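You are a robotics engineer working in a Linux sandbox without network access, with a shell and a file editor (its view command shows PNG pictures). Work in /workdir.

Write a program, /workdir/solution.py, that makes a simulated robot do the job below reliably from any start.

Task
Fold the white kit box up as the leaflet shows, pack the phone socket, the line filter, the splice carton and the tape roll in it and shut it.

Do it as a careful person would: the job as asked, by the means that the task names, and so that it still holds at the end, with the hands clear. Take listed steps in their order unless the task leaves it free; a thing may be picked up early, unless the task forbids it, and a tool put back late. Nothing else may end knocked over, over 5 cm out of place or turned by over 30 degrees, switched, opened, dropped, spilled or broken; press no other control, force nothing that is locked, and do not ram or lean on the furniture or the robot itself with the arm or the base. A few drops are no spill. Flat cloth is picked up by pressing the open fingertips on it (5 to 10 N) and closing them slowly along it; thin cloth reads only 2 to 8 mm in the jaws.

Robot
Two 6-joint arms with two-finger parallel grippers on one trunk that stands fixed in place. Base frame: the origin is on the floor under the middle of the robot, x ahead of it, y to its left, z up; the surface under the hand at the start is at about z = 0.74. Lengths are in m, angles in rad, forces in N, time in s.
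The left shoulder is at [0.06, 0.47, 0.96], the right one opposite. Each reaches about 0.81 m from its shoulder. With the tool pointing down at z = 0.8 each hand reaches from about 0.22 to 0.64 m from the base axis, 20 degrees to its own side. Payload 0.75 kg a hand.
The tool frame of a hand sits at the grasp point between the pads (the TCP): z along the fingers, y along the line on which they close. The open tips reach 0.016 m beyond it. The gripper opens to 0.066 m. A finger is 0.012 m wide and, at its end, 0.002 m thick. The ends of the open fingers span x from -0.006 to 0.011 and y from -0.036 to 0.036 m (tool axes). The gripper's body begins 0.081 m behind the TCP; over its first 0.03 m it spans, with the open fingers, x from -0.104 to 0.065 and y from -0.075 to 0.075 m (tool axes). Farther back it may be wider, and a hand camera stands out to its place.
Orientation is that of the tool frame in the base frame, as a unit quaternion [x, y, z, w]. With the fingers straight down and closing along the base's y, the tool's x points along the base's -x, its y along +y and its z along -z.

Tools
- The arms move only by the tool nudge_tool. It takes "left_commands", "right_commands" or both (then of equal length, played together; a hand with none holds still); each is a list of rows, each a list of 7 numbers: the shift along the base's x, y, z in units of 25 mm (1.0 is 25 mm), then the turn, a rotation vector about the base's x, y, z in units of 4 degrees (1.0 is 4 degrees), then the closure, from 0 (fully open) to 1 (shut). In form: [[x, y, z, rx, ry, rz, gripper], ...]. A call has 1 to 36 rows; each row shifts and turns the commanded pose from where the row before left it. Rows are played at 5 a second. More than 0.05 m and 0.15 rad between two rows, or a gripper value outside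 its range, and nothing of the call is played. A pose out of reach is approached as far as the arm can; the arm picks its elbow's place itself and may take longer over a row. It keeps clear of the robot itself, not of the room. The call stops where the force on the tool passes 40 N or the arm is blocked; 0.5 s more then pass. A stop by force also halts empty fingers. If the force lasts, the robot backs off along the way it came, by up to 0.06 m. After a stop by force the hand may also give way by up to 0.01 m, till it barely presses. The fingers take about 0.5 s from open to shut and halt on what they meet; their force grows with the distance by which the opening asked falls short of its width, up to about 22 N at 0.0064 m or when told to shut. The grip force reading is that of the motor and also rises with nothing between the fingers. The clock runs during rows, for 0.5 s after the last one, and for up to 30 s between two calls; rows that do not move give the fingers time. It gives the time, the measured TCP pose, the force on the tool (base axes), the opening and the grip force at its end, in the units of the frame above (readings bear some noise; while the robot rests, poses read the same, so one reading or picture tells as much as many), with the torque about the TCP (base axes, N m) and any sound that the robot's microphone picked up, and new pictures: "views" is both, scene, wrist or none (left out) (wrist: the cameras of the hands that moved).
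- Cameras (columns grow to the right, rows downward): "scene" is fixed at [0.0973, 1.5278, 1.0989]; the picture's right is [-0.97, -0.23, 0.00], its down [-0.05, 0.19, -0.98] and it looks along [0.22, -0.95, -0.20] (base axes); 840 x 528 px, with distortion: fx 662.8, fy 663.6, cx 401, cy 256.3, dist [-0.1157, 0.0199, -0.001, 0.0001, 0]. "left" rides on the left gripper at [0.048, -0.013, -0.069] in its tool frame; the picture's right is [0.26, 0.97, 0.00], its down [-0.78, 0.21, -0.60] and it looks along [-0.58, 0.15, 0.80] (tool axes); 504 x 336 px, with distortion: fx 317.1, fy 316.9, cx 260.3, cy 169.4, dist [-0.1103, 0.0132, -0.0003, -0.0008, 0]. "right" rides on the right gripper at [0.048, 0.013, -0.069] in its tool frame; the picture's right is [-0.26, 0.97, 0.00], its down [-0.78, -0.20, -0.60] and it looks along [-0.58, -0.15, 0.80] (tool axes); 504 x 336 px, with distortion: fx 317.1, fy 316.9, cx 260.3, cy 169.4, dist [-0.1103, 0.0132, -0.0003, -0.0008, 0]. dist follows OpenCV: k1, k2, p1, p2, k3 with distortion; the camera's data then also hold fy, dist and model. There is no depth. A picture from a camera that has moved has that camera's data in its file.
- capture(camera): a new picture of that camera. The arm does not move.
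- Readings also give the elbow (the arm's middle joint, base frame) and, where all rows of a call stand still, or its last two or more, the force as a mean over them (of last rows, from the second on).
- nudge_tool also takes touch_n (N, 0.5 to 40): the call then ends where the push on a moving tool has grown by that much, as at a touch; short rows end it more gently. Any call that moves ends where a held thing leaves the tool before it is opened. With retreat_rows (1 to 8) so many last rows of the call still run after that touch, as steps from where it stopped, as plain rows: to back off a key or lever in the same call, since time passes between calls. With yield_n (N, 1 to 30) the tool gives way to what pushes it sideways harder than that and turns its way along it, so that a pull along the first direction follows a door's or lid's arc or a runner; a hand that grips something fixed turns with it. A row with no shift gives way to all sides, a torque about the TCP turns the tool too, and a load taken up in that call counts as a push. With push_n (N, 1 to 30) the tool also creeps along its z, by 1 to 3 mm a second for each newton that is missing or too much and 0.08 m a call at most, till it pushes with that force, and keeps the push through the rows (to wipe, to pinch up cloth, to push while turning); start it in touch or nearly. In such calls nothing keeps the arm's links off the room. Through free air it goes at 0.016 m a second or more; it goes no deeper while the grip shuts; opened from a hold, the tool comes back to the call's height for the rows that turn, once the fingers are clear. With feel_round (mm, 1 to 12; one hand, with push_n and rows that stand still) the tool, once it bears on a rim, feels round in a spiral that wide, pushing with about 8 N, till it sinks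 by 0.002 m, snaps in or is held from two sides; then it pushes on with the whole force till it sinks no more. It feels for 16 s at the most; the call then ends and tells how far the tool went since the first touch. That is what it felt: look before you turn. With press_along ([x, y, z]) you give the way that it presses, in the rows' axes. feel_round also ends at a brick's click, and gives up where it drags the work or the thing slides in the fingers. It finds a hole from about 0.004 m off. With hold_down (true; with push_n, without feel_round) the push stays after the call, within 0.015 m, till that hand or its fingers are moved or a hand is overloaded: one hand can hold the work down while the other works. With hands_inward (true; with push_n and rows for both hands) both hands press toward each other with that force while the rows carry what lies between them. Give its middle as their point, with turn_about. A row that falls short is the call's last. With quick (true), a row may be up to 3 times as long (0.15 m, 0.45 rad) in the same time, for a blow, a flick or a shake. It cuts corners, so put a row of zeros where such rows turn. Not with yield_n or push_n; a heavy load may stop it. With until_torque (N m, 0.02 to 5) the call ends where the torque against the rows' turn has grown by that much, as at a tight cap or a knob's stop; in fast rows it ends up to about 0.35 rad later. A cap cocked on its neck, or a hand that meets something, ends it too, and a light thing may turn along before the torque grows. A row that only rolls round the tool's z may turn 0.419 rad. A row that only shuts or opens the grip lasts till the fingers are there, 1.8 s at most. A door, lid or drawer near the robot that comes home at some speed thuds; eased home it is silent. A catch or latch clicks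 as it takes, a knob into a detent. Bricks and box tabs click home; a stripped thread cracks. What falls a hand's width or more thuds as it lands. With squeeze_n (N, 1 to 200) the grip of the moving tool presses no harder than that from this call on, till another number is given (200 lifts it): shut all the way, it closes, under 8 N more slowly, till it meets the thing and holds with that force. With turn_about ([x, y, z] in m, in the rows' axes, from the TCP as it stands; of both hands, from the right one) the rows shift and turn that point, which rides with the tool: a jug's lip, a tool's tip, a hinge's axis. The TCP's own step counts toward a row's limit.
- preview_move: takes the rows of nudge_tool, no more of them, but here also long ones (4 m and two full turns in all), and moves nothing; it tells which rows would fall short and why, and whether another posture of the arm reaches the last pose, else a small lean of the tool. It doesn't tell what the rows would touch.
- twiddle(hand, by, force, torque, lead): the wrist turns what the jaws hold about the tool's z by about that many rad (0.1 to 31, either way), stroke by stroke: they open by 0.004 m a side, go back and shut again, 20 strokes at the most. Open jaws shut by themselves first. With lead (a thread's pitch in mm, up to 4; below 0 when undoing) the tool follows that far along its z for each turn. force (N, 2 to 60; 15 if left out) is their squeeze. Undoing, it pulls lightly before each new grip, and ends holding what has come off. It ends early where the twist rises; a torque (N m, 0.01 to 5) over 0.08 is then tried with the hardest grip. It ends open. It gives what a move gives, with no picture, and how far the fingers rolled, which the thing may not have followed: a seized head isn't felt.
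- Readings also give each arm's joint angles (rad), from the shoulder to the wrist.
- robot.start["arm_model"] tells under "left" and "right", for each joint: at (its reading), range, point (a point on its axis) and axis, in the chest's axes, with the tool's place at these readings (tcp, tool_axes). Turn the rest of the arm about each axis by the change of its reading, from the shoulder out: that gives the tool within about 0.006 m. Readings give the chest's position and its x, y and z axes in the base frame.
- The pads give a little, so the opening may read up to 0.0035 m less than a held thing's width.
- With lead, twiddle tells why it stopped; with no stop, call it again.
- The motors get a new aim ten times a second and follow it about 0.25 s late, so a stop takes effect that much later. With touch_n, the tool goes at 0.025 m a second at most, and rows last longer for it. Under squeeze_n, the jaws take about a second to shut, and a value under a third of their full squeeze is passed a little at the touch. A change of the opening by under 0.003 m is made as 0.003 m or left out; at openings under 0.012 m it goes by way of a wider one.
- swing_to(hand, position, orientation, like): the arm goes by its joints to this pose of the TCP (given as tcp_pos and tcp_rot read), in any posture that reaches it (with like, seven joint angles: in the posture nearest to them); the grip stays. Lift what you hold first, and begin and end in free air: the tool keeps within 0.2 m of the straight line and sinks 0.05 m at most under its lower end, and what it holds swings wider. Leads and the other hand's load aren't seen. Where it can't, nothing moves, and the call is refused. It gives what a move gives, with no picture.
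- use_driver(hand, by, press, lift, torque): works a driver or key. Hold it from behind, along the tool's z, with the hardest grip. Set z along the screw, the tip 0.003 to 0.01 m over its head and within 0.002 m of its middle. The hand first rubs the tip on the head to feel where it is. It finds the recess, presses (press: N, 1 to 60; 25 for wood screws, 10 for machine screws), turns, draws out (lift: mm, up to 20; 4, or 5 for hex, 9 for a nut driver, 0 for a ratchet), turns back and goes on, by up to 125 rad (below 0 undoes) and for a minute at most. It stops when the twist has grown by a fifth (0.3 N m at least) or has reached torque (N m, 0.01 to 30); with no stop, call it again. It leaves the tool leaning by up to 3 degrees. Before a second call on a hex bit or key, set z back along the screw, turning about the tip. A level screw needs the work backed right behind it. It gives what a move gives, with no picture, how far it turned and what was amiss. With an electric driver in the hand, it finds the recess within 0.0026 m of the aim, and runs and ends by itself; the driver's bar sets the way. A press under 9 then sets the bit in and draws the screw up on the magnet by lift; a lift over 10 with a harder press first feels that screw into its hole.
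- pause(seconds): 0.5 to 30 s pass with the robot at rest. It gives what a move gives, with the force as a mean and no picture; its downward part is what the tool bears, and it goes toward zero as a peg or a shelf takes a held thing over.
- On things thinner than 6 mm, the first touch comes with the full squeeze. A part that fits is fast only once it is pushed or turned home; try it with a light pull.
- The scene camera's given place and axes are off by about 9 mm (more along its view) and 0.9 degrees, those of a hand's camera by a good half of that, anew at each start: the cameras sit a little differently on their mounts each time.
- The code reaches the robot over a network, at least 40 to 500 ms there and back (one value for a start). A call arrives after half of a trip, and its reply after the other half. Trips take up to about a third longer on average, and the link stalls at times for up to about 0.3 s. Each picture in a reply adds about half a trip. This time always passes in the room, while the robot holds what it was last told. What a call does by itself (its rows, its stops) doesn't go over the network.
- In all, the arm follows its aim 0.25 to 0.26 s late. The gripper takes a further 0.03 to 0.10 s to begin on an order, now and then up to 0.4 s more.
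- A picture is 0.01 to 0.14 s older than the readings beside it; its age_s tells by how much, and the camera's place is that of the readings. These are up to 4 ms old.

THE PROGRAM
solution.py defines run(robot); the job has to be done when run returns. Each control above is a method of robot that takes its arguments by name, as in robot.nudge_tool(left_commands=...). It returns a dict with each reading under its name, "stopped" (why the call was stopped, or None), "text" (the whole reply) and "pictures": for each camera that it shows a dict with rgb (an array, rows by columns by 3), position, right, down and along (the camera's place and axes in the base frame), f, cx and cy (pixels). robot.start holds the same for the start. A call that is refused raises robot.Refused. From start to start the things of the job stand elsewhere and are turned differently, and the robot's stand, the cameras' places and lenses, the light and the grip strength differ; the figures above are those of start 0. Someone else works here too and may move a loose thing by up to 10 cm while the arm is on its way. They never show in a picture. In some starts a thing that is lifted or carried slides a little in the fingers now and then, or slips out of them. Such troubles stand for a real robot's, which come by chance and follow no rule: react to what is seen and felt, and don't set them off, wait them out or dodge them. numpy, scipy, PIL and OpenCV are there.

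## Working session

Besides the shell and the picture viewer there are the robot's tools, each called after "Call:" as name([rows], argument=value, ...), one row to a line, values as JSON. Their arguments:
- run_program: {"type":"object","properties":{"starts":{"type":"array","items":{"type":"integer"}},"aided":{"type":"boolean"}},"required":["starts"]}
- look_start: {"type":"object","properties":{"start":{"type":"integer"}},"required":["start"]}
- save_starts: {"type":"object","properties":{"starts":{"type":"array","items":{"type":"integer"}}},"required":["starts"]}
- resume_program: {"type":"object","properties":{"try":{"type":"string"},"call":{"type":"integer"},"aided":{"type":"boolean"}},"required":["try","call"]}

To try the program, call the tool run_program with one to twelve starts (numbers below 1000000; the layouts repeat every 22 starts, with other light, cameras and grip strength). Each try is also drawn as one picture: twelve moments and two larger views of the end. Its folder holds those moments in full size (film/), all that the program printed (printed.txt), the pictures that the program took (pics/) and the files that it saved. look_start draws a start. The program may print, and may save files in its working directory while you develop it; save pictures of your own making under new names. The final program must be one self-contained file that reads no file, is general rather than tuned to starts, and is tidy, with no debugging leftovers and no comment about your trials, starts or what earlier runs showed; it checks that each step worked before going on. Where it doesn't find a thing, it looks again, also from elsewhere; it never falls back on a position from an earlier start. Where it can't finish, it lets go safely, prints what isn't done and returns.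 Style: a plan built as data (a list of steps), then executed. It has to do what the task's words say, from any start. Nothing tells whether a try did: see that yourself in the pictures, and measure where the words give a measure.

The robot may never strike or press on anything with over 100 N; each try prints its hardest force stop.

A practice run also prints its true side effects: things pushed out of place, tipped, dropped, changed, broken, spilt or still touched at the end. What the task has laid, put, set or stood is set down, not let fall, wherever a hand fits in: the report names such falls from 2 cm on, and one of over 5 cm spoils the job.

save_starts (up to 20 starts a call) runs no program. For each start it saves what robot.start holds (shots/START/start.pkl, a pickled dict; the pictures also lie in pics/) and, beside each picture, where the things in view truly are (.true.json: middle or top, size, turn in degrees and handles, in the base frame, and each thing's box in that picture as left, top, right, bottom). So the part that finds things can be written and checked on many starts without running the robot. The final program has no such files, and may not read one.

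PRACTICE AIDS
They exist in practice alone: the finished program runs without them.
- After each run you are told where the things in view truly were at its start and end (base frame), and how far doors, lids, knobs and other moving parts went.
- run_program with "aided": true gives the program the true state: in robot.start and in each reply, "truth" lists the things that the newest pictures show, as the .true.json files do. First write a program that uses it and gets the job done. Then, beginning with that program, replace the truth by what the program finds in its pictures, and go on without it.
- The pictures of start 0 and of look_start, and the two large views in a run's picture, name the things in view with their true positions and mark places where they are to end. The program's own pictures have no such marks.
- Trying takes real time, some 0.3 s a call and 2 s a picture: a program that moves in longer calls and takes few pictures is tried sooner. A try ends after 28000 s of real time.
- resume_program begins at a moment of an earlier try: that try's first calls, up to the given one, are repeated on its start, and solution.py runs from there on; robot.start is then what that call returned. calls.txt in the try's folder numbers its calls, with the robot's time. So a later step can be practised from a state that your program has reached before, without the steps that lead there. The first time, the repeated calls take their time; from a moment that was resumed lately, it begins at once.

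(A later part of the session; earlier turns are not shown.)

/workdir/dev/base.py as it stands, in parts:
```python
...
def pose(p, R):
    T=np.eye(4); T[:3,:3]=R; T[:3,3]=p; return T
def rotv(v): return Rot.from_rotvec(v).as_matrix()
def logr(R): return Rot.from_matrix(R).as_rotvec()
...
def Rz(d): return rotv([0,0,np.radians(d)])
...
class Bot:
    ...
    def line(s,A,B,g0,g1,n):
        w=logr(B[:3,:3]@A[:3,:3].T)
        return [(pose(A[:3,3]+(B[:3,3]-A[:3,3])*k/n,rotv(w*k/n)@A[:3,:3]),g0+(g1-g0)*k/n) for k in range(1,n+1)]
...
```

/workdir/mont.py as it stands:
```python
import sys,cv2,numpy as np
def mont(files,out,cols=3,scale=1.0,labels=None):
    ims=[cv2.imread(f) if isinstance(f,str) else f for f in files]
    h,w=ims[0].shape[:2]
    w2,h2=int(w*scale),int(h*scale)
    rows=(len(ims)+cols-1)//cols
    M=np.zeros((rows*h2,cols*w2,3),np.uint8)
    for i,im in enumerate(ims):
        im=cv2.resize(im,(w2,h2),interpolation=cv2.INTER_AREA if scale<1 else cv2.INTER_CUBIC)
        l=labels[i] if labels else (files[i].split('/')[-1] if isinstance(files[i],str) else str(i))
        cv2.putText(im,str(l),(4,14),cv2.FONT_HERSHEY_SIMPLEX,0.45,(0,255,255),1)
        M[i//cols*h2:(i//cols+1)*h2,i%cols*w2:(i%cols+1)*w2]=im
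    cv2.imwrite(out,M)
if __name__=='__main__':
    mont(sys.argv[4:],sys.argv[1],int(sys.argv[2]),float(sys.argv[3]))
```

View /workdir/v/a.png

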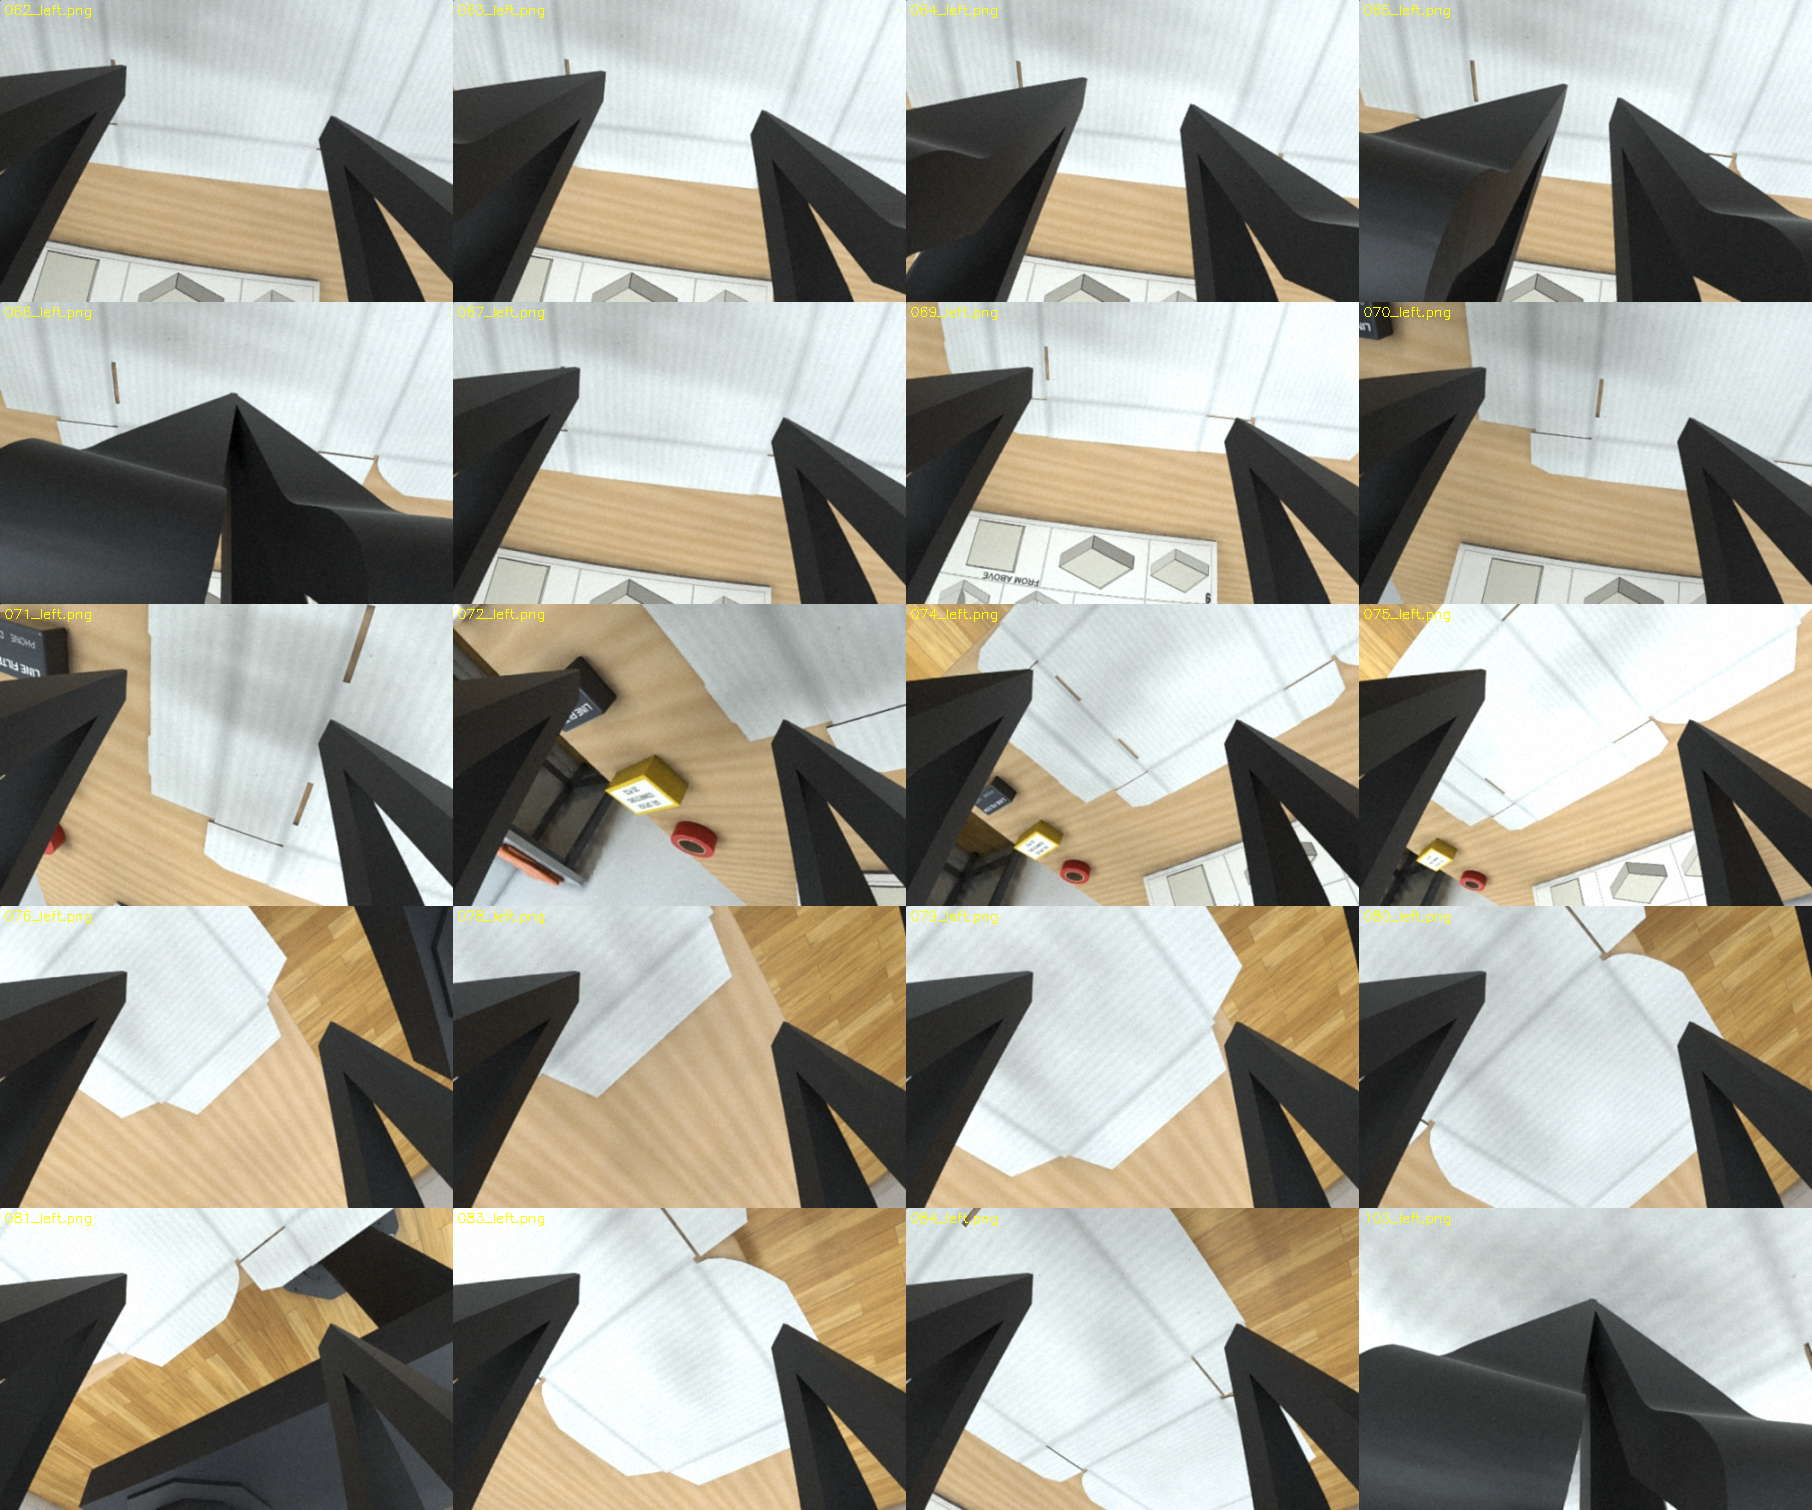

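```bash
cd /workdir
cat > vis0.py <<'E'
exec(open('dev/base.py').read())
import cv2
np.set_printoptions(precision=2,suppress=True,linewidth=200)
def camT(p):
    R=np.array([p['right'],p['down'],p['along']]).T
    U,_,V=np.linalg.svd(R); return pose(p['position'],U@V)
def proj(p,T,X):
    c=(X-T[:3,3])@T[:3,:3]; z=np.maximum(c[:,2],1e-3); x=c[:,0]/z; y=c[:,1]/z; k=p['dist']; r2=np.minimum(x*x+y*y,2.5)
    d=1+k[0]*r2+k[1]*r2*r2
    xd=x*d+2*k[2]*x*y+k[3]*(r2+2*x*x); yd=y*d+k[2]*(r2+2*y*y)+2*k[3]*x*y
    return np.c_[p['f']*xd+p['cx'],p['fy']*yd+p['cy']]
def ortho(p,T,B,s=2,ext=(-170,170,-230,400),z=0.0008):
    xs=np.arange(ext[0],ext[1],1/s); ys=np.arange(ext[2],ext[3],1/s)
    Y,X=np.meshgrid(ys,xs); P=np.c_[X.ravel()/1000,Y.ravel()/1000,np.full(X.size,z)]@B[:3,:3].T+B[:3,3]
    uv=proj(p,T,P).astype(np.float32)
    return cv2.remap(p['rgb'][:,:,::-1],uv[:,0].reshape(X.shape),uv[:,1].reshape(X.shape),cv2.INTER_CUBIC)
E
cat > an3.py <<'E'
exec(open('vis0.py').read())
from mont import mont
log=pickle.load(open('runs/004_start14/log.pkl','rb'))
P=[r['pictures']['left'] for n,k,r in log if r.get('pictures')]
B=pose([0.421,0.092,0.741],Rz(6.3))
ims=[]
for i in [0,9,11,12,15,16]:
    im=ortho(P[i],camT(P[i]),B,s=1.5)
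    for x in(-143,-91,91,143): cv2.line(im,(0,int((x+170)*1.5)),(2000,int((x+170)*1.5)),(0,0,255),1)
    for y in(-202.4,-146.5,-94.5,94.5,146.8,328.7): cv2.line(im,(int((y+230)*1.5),0),(int((y+230)*1.5),2000),(0,0,255),1)
    ims.append(im)
mont(ims,'v/a.png',2,1)
E
python3 an3.py
```

```text
(no output)
```

View /workdir/v/a.png

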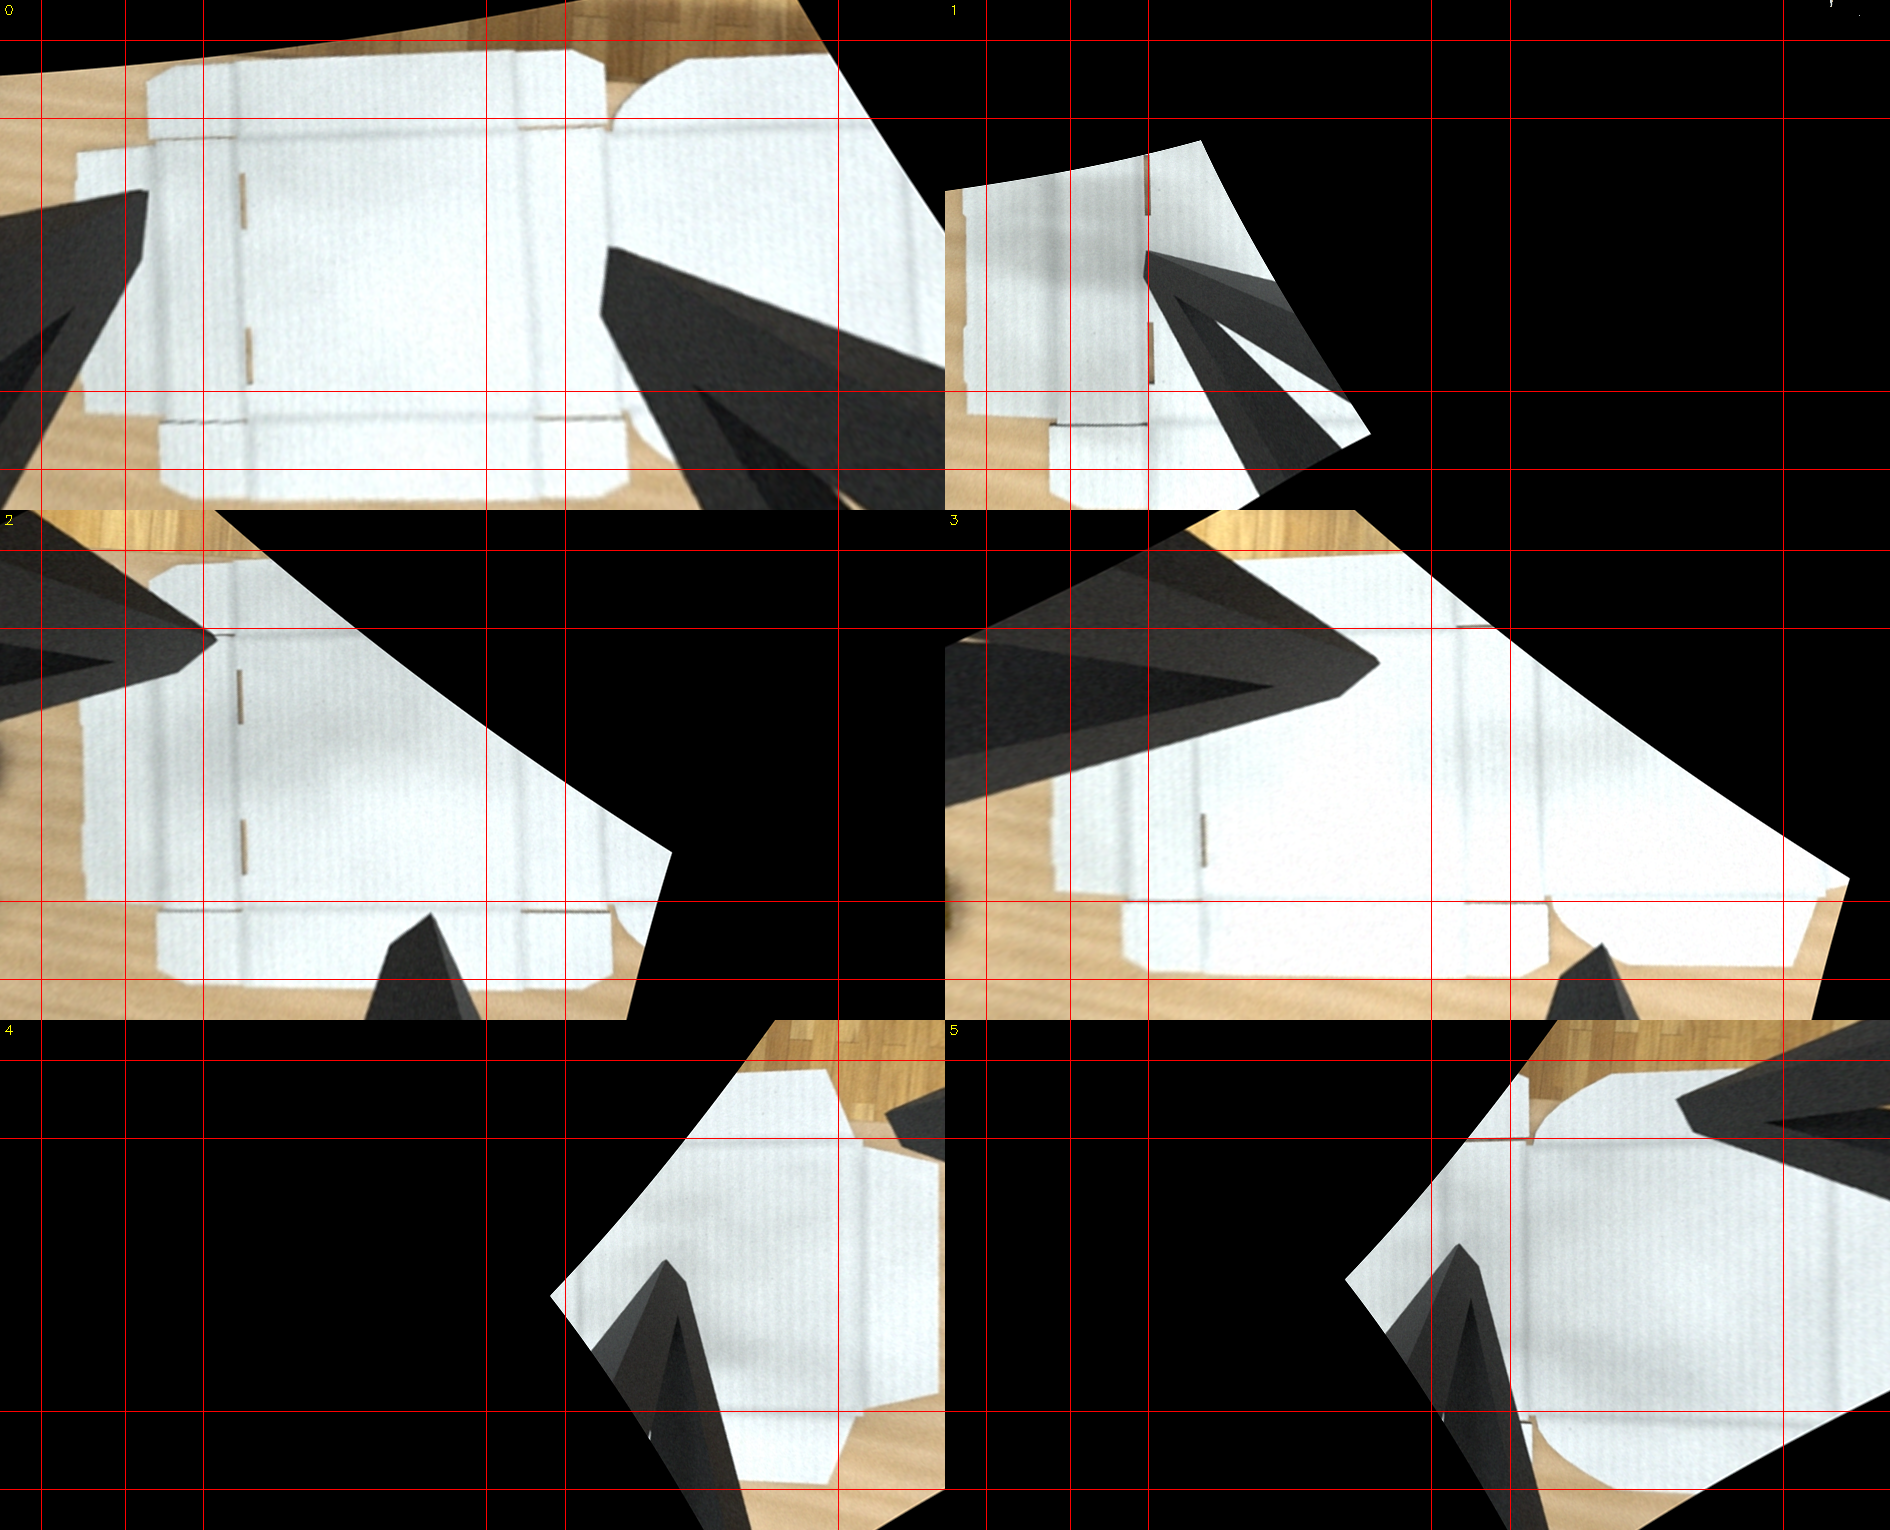

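```bash
cd /workdir; cat > vis1.py <<'E'
exec(open('vis0.py').read())
from scipy.optimize import least_squares
from scipy import ndimage as ndi
HALF=np.array([[0,-202.4],[33,-202.4],[35,-204.4],[67,-204.4],[69,-202.4],[87,-202.4],[87,-151],[92,-151],[132,-151],[142,-132],[142,-92],[143,-90],[143,90],[142,92],[142,129],[132,148],[92,148],[90,151],[100,155],[112,165],[124,181],[133,199],[133,303],[89,322],[88,328.7],[85,329],[76,377],[0,377]],float)
SLOT=np.array([33,69,-91,-88.])
def outline(H): return np.r_[H,H[-2:0:-1]*[-1,1]]
def samples(H,S,ds=4):
    O=outline(H); out=[]
    n=len(O)
    for i in range(n):
        a,b=O[i],O[(i+1)%n]; L=np.linalg.norm(b-a)
        if L<7: continue
        d=(b-a)/L; m=max(1,int((L-4)/ds))
        for t in (2+(np.arange(m)+.5)*(L-4)/m): out.append([*(a+d*t),d[1],-d[0],0,i,t/L])
    for s in(1,-1):
        for x in np.arange(S[0]+3,S[1]-2,3): out.append([s*x,(S[2]+S[3])/2,0,1,1,-1,0])
    return np.array(out)
def fingermask(rgb):
    g=cv2.GaussianBlur(rgb,(0,0),1).max(2)
    return cv2.dilate((g<85).astype(np.uint8),np.ones((9,9),np.uint8))>0
def white(rgb):
    f=cv2.GaussianBlur(rgb,(0,0),1).astype(np.float32)+1
    return (f[...,2]/f[...,0]>0.78)&(f.min(2)>80)
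def coarse(p,T,B):
    q=dict(p); w=white(p['rgb']); fm=fingermask(p['rgb'])
    q['rgb']=np.dstack([(w&~fm)*255,(~w&~fm)*255,w*0]).astype(np.uint8)
    best=None
    ext=(-260,260,-320,490)
    tm=np.zeros((180,330),np.uint8); cv2.fillPoly(tm,[np.round(((outline(HALF)+[180,240])/2)[:,::-1]*16).astype(np.int32)],1,shift=4)
    t=tm.astype(np.float32)*1.0; ring=cv2.dilate(tm,np.ones((15,15),np.uint8))-tm; t=t-ring
    for a in np.arange(-6,6.1,1.5):
        B2=B@pose([0,0,0],Rz(a)); o=ortho(q,T,B2,0.5,ext).astype(np.float32)/255
        s=cv2.matchTemplate(o[...,2]-o[...,1],t.astype(np.float32),cv2.TM_CCORR)
        _,m,_,l=cv2.minMaxLoc(s)
        if best is None or m>best[0]: best=(m,B2@pose([(l[1]*2-80)/1000,(l[0]*2-80)/1000,0],np.eye(3)))
    return B@np.linalg.inv(best[1])@T
def measure(p,T,B,Sm,rng,z=0.0):
    X=np.c_[Sm[:,:2]/1000,np.full(len(Sm),z)]@B[:3,:3].T+B[:3,3]; N=np.c_[Sm[:,2:4],np.zeros(len(Sm))]@B[:3,:3].T
    u=proj(p,T,X); d=proj(p,T,X+np.cross([0,0,1],N)*1e-3)-u; nn=proj(p,T,X+N*1e-3)-u
    n=np.c_[d[:,1],-d[:,0]]; n/=np.linalg.norm(n,axis=1)[:,None]+1e-9; n*=np.sign((n*nn).sum(1))[:,None]
    ts=np.arange(-rng-2,rng+2.01,0.5); Q=u[:,None]+n[:,None]*ts[None,:,None]
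    if 'blue' not in p: p['blue']=cv2.GaussianBlur(p['rgb'][...,2].astype(np.float32),(0,0),0.7); p['fm']=fingermask(p['rgb']).astype(np.float32)
    v=cv2.remap(p['blue'],Q[...,0].astype(np.float32),Q[...,1].astype(np.float32),cv2.INTER_LINEAR,borderMode=cv2.BORDER_REPLICATE)
    g=np.where(Sm[:,4:5]==0,v[:,:-4]-v[:,4:],0)[:,2:-2]+np.where(Sm[:,4:5]==1,(v[:,:-8]+v[:,8:])/2-v[:,4:-4],0)
    i=np.clip(g.argmax(1),1,g.shape[1]-2); r=np.arange(len(g)); a,b,c=g[r,i-1],g[r,i],g[r,i+1]
    t=ts[4+i]+0.5*np.clip(0.5*(a-c)/(a-2*b+c-1e-6),-1,1)
    m=u+n*t[:,None]; h,w=p['blue'].shape
    ok=(b>np.where(Sm[:,4]==0,22,12))&(b>=a)&(b>=c)&(m[:,0]>3)&(m[:,0]<w-4)&(m[:,1]>3)&(m[:,1]<h-4)&((X-T[:3,3])@T[:3,2]>0.03)
    ok&=cv2.remap(p['fm'],m[:,:1].astype(np.float32),m[:,1:].astype(np.float32),cv2.INTER_LINEAR)[:,0]==0
    return X[ok],m[ok],n[ok],ok
def dT(x): return pose(x[:3],rotv(x[3:6]))
def fit(p,T,B,Sm,rngs=(14,10,6,4,3,2)):
    T0=T
    for rng in rngs:
        X,m,n,ok=measure(p,T,B,Sm,rng)
        f=lambda x:np.r_[((proj(p,T@dT(x),X)-m)*n).sum(1),x[:3]*20,x[3:]*5]
        s=least_squares(f,np.zeros(6),loss='cauchy',f_scale=rng/4,x_scale=[1e-3]*3+[3e-3]*3); T=T@dT(s.x)
    r=s.fun[:-6]; J=s.jac
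    return T,r,np.sqrt(np.diag(np.linalg.inv(J.T@J)))*0.5
def draw(p,T,B,H=None):
    im=cv2.resize(p['rgb'][:,:,::-1],None,fx=2,fy=2,interpolation=cv2.INTER_CUBIC)
    Sm=samples(HALF if H is None else H,SLOT); X=np.c_[Sm[:,:2]/1000,np.zeros(len(Sm))]@B[:3,:3].T+B[:3,3]
    for u in proj(p,T,X):
        if abs(u).max()<2000: cv2.circle(im,(int(u[0]*2+1),int(u[1]*2+1)),1,(0,0,255),-1)
    return im
import json,glob
def truebox(i):
    th={}
    for f in glob.glob(f'shots/{i}/pics/*.true.json'):
        for t in json.load(open(f))['things']: th[t['name'][14:] if t['name'].startswith('white') else t['name']]=t
    ref={'':(0,0),'back wall':(0,120.6),'front wall':(0,-120.6),'inner wall':(0,-176.9),'left back ear':(-116.6,120.1),'right back ear':(116.6,120.1),'left front ear':(-116.7,-121.5),'right front ear':(116.7,-121.5),'left side':(-117.1,0),'right side':(117.1,0),'lid':(0,237.7),'left lid wing':(-108.5,241.4),'wall top':(0,-149.1)}
    a=np.array([ref[k] for k in ref if k in th])/1000; b=np.array([th[k]['centre'][:2] for k in ref if k in th])
    A=(a-a.mean(0))@[1,1j]; Bc=(b-b.mean(0))@[1,1j]; y=np.degrees(np.angle((Bc*A.conj()).sum())); R=Rz(y)
    return pose([*(b.mean(0)-R[:2,:2]@a.mean(0)),0.741],R)
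E
cat > an4.py <<'E'
exec(open('vis1.py').read())
from mont import mont
log=pickle.load(open('runs/004_start14/log.pkl','rb'))
D=[(r['pictures']['left'],truebox(14),r) for n,k,r in log if r.get('pictures') and 'left_tcp_pos' in r]
D=[D[i] for i in(5,7,8,9,11,12,13,15,16,17,18,19)]
for i in range(22):
    r=pickle.load(open(f'shots/{i}/start.pkl','rb')); D.append((r['pictures']['left'],truebox(i),r))
Sm=samples(HALF,SLOT); ims=[]; out=[]
for p,B,r in D:
    T0=camT(p); T=coarse(p,T0,B); T,res,sd=fit(p,T,B,Sm)
    print(len(res),round(np.median(abs(res)),2),'dpos',(T[:3,3]-T0[:3,3])*1000,'drot',np.degrees(logr(T[:3,:3]@T0[:3,:3].T)),'sd',sd[:3]*1000)
    ims.append(draw(p,T,B)); out.append((p,B,T,r))
pickle.dump(out,open('fit1.pkl','wb'))
mont(ims,'v/a.png',5,0.38)
E
python3 an4.py
```

```text
61 0.17 dpos [ 3.6   6.57 -4.11] drot [-3.4   0.43 -2.12] sd [1.03 3.88 0.25]
101 0.12 dpos [ 5.64 10.57 -1.7 ] drot [-4.06  1.18 -2.95] sd [1.28 3.53 1.11]
81 0.14 dpos [ 1.55 -4.29 12.55] drot [-4.19 -1.24 -1.79] sd [1.26 2.31 0.95]
85 0.14 dpos [ -2.06   9.31 -14.76] drot [-1.14  0.79 -1.11] sd [0.61 0.72 0.34]
150 0.14 dpos [ 8.21  5.01 -4.39] drot [-3.93  1.09 -2.53] sd [1.24 0.98 0.24]
190 0.14 dpos [ 6.88 -2.26 -4.08] drot [-3.16  0.18 -1.67] sd [1.19 1.63 0.32]
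104 0.17 dpos [ 13.57 -41.02 -11.15] drot [ 3.08  1.86 -0.33] sd [3.39 3.98 0.86]
94 0.09 dpos [  2.02 -21.    -9.75] drot [ 1.63  0.2  -0.15] sd [1.84 2.03 0.77]
84 0.14 dpos [-2.76  0.88 -2.8 ] drot [-3.22 -0.31 -0.7 ] sd [0.86 1.13 0.37]
66 0.17 dpos [-34.87  20.88  20.53] drot [-7.61 -5.88 -0.17] sd [ 6.75 10.88  2.85]
114 0.2 dpos [-0.46  0.15 -1.31] drot [-2.2   0.6  -0.83] sd [0.56 0.98 0.46]
91 0.08 dpos [ -8.86   2.92 -11.67] drot [-2.45 -0.91 -1.47] sd [0.58 1.34 0.56]
156 0.19 dpos [-1.82  9.48 -0.44] drot [-2.12  0.75  0.27] sd [1.41 1.57 0.31]
120 0.14 dpos [ -0.31  -6.66 -12.03] drot [ 4.05 -4.57 -2.15] sd [1.34 3.18 1.08]
156 0.24 dpos [-3.63 -1.53  5.87] drot [-0.02 -0.07 -1.85] sd [1.82 1.57 0.37]
227 0.17 dpos [-11.76 -13.6    3.53] drot [-5.54  0.61  4.48] sd [0.5  0.51 0.15]
70 0.09 dpos [18.47 11.35  6.35] drot [ 1.33  2.95 -4.88] sd [ 2.57 10.37  3.04]
173 0.14 dpos [-3.67 13.2   3.02] drot [ 0.47  0.13 -0.27] sd [1.88 1.06 0.26]
140 0.13 dpos [ 4.75  8.41 -7.12] drot [ 1.44 -1.9  -1.74] sd [1.33 1.43 0.41]
248 0.19 dpos [1.78 2.53 0.31] drot [-0.38  0.33 -0.35] sd [0.74 0.68 0.17]
216 0.22 dpos [-0.68 -1.7   0.32] drot [-2.27  0.34  4.29] sd [0.84 1.21 0.34]
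295 0.23 dpos [ 1.08  0.61 -7.08] drot [ 1.75  0.61 -5.25] sd [0.59 0.68 0.21]
235 0.25 dpos [-10.99  -2.09   2.69] drot [ 1.13 -1.1  -1.07] sd [1.   0.86 0.25]
239 0.22 dpos [ -2.53 -14.09  -7.43] drot [ 1.77 -3.57  0.11] sd [0.57 0.84 0.26]
201 0.16 dpos [-2.95  0.47 -1.74] drot [ 1.23 -1.56 -2.04] sd [0.61 0.67 0.22]
179 0.29 dpos [3.52 0.34 8.53] drot [-1.64 -0.02 -1.36] sd [1.81 2.03 0.55]
269 0.17 dpos [-1.91  1.99 -5.52] drot [-2.73  0.92 -2.73] sd [0.96 0.63 0.19]
193 0.23 dpos [-11.89  -2.02  -1.56] drot [ 0.86 -1.7  -1.34] sd [0.64 0.63 0.2 ]
121 0.19 dpos [10.41  3.36 12.3 ] drot [-0.49  3.01 -3.85] sd [1.11 3.71 1.4 ]
203 0.16 dpos [ -5.86 -11.73   5.22] drot [ 0.04 -3.14  0.28] sd [0.97 0.9  0.33]
282 0.2 dpos [  0.86   0.11 -17.73] drot [ 1.73 -3.64 -1.74] sd [0.86 0.67 0.29]
254 0.2 dpos [ 1.48 -4.66 -3.7 ] drot [ 0.53 -1.97  2.77] sd [0.69 0.74 0.18]
123 0.13 dpos [18.88 10.07  6.52] drot [-3.7   4.66  3.48] sd [0.98 1.87 0.94]
259 0.17 dpos [ 1.95 13.06  5.9 ] drot [-1.8   4.26  1.1 ] sd [0.98 0.77 0.27]
```

View /workdir/v/a.png

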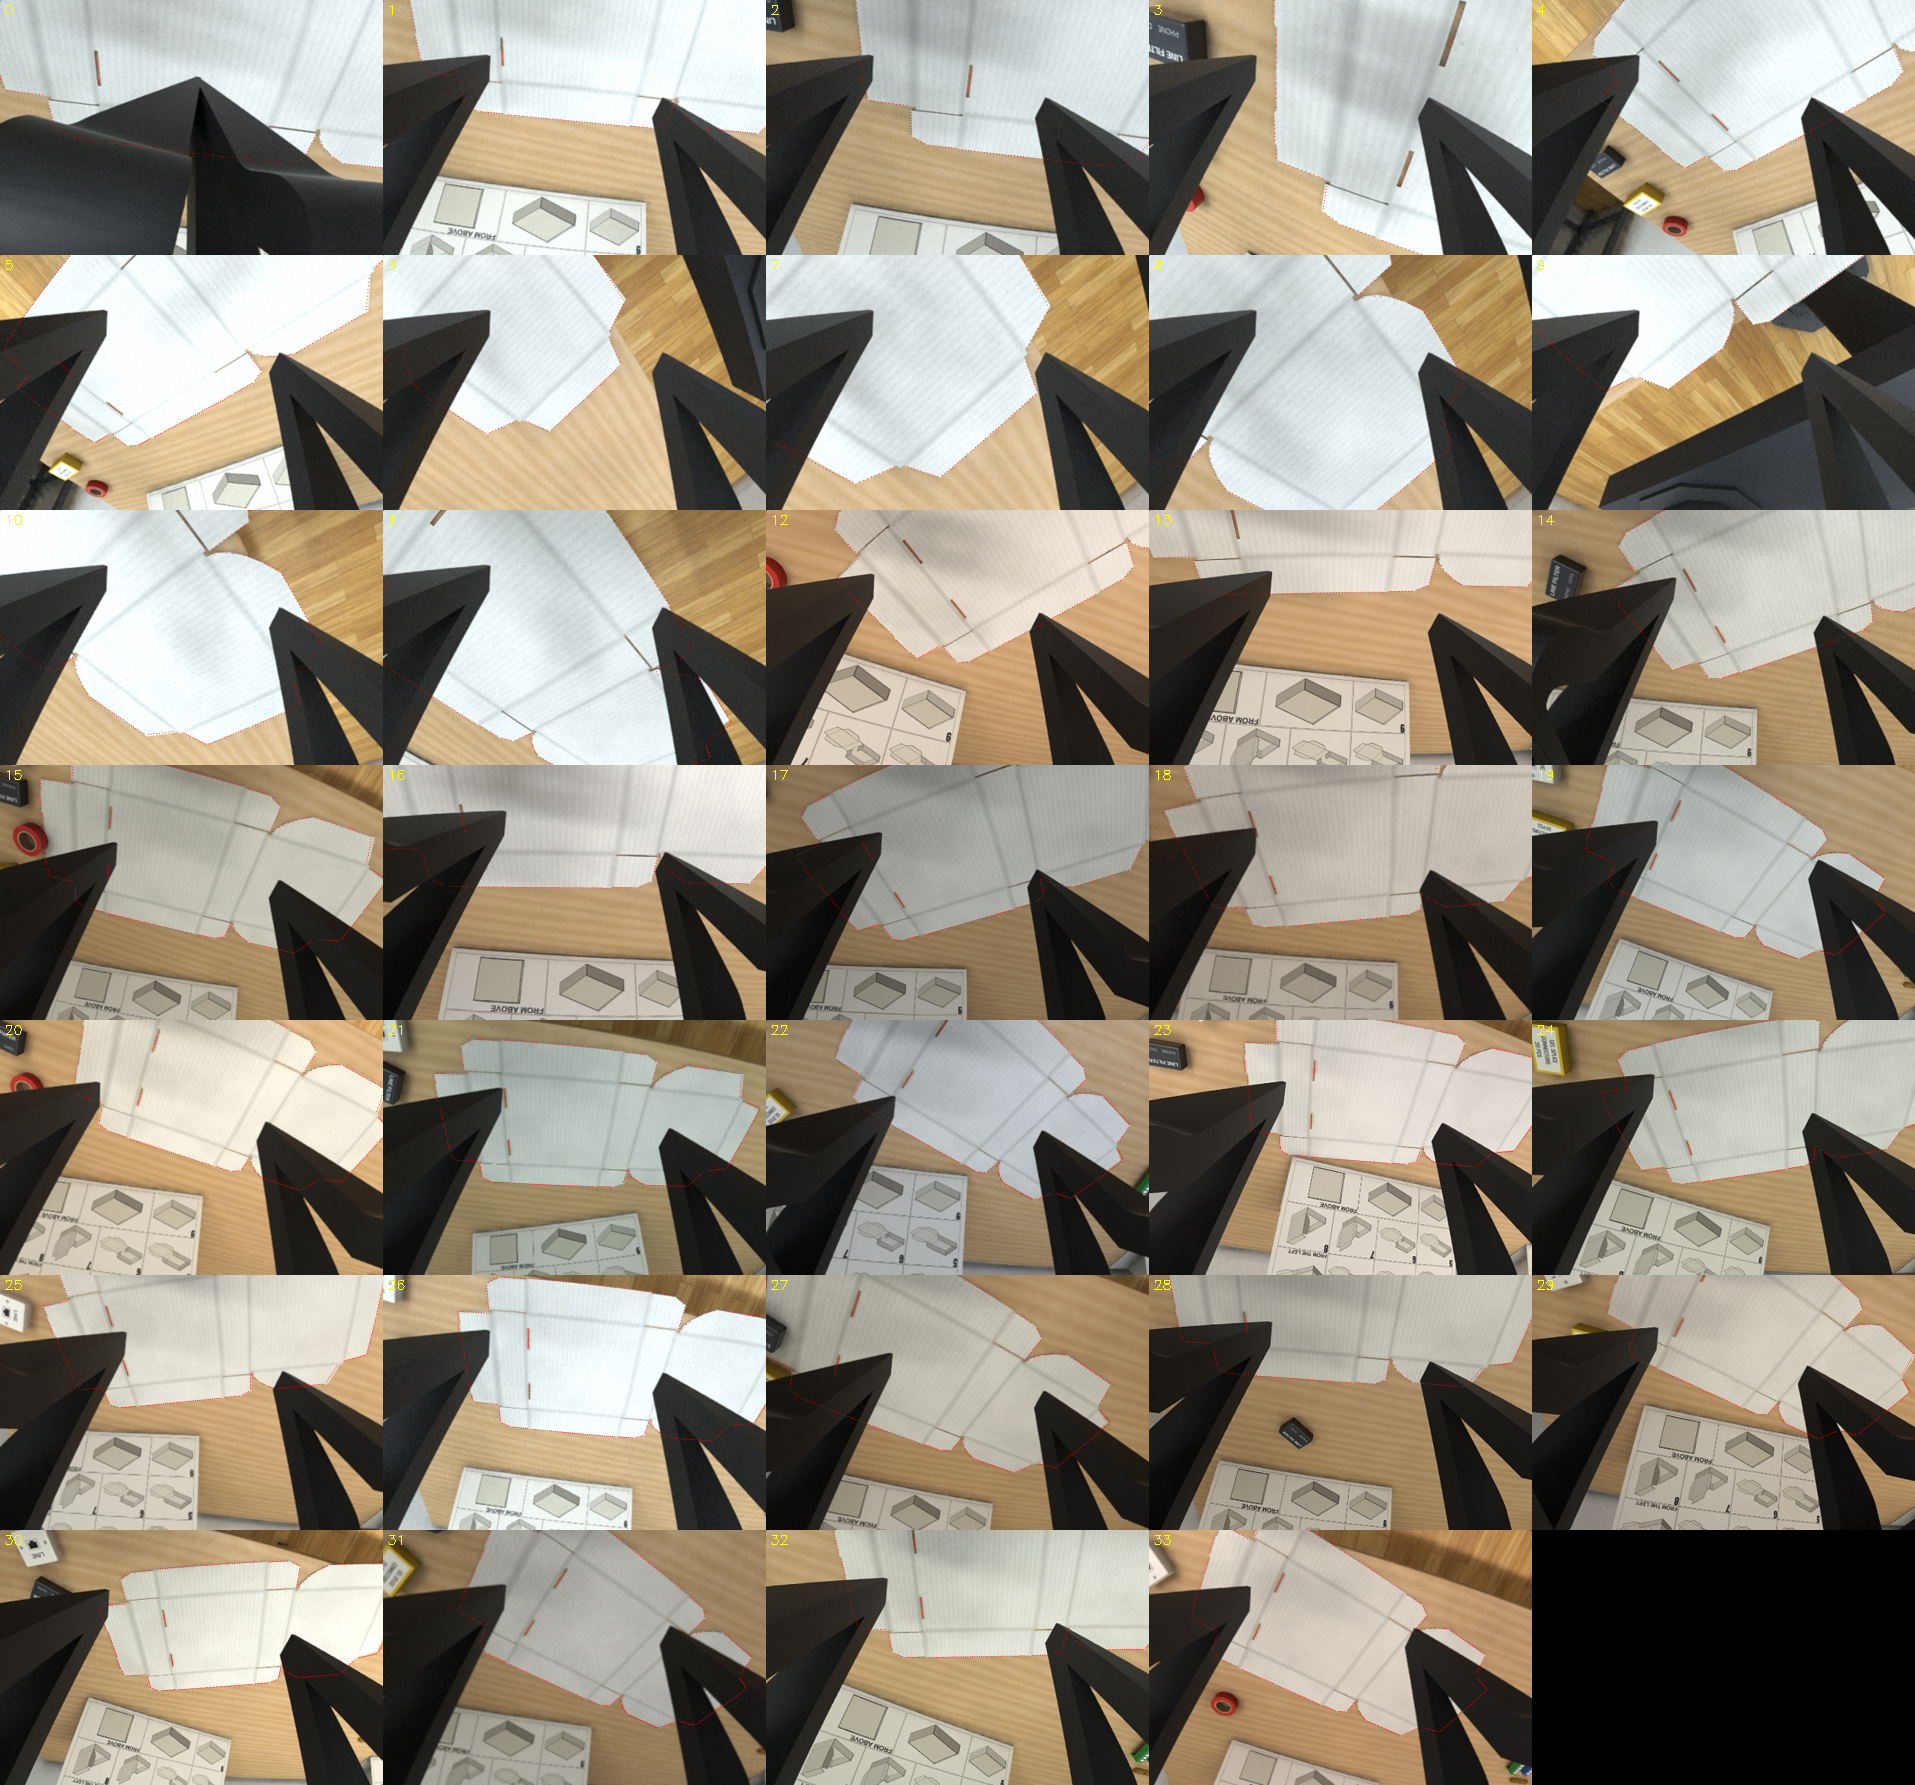

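```bash
cd /workdir; cat > an5.py <<'E'
exec(open('vis1.py').read())
from scipy.sparse import lil_matrix
out=pickle.load(open('fit1.pkl','rb'))
Ts=[o[2] for o in out]; H=HALF.copy(); S=SLOT.copy()
for it,rng in enumerate((6,4,3,2)):
    Sm=samples(H,S); M=[]
    for (p,B,_,r),T in zip(out,Ts):
        X,m,n,ok=measure(p,T,B,Sm,rng); M.append((Sm[ok],m,n))
    nH=H.size
    def f(x):
        H2=H+x[:nH].reshape(-1,2); H2[[0,-1],0]=0; O=outline(H2); o=[]
        for k,((p,B,_,r),T,(s,m,n)) in enumerate(zip(out,Ts,M)):
            i=s[:,5].astype(int); P=O[i]*(1-s[:,6:7])+O[(i+1)%len(O)]*s[:,6:7]
            P[i<0]=s[i<0,:2]+[0,x[nH]]
            X=np.c_[P/1000,np.zeros(len(P))]@B[:3,:3].T+B[:3,3]
            o.append(((proj(p,T@dT(x[nH+1+6*k:nH+7+6*k]/1000),X)-m)*n).sum(1))
        o.append(x[:nH+1]*0.05); o.append(x[nH+1:]*0.01)
        o.append([ (H2[0,1]+H2[1,1]+H2[4,1]+H2[5,1]+4*202.4)*1,(H2[11,0]+H2[12,0]-2*143.2)*3,(H2[15,1]+H2[16,1]-2*148.1)*2,(H2[7,1]+H2[8,1]+2*151)*2])
        return np.concatenate(o)
    x0=np.zeros(nH+1+6*len(out))
    s=least_squares(f,x0,loss='soft_l1',f_scale=0.5,max_nfev=8)
    H=H+s.x[:nH].reshape(-1,2); H[[0,-1],0]=0; S[2:]+=s.x[nH]
    Ts=[T@dT(s.x[nH+1+6*k:nH+7+6*k]/1000) for k,T in enumerate(Ts)]
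    print(np.median(abs(s.fun)))
print(np.round(H,1).tolist(),S)
sc=3; acc=0; W=0
for (p,B,_,r),T in zip(out,Ts):
    o=ortho(p,T,B,sc,z=0.0).astype(np.float32); q=dict(p); q['rgb']=np.dstack([(1-p['fm'])*255]*3).astype(np.uint8); q['rgb'][:3]=0;q['rgb'][-3:]=0;q['rgb'][:,:3]=0;q['rgb'][:,-3:]=0
    w=(ortho(q,T,B,sc,z=0)[...,:1]>250)/(T[2,3]-0.74)**4; acc=acc+o*w; W=W+w
im=(acc/(W+1e-9)).astype(np.uint8)
im=np.clip((im.astype(float)-90)*1.9,0,255).astype(np.uint8)
for u in outline(H): cv2.circle(im,(int((u[1]+230)*sc),int((u[0]+170)*sc)),2,(0,0,255),-1)
for x in(-143,-91,91,143): cv2.line(im,(0,int((x+170)*sc)),(2000,int((x+170)*sc)),(255,0,0),1) if x>0 else 0
for y in(-202.4,-146.5,-94.5,94.5,146.8,328.7): cv2.line(im,(int((y+230)*sc),500),(int((y+230)*sc),600),(255,0,0),1)
cv2.imwrite('v/a.png',im)
E
python3 an5.py
```

```text
0.09294128444011138
0.07363078335727338
0.06765964449501934
0.06468645068821587
[[0.0, -202.4], [32.7, -202.4], [35.1, -204.4], [67.0, -204.3], [68.2, -202.4], [85.5, -202.3], [88.5, -150.8], [94.2, -152.8], [131.2, -152.8], [141.3, -132.9], [141.3, -92.8], [142.8, -88.5], [142.9, 91.2], [141.5, 92.1], [141.6, 128.2], [131.6, 148.2], [91.9, 148.3], [90.1, 151.0], [100.3, 154.1], [113.2, 166.5], [123.2, 181.9], [132.6, 200.2], [132.6, 305.9], [88.4, 323.5], [87.1, 330.2], [83.0, 330.3], [71.7, 373.1], [0.0, 373.1]] [ 33.    69.   -92.39 -89.39]
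```

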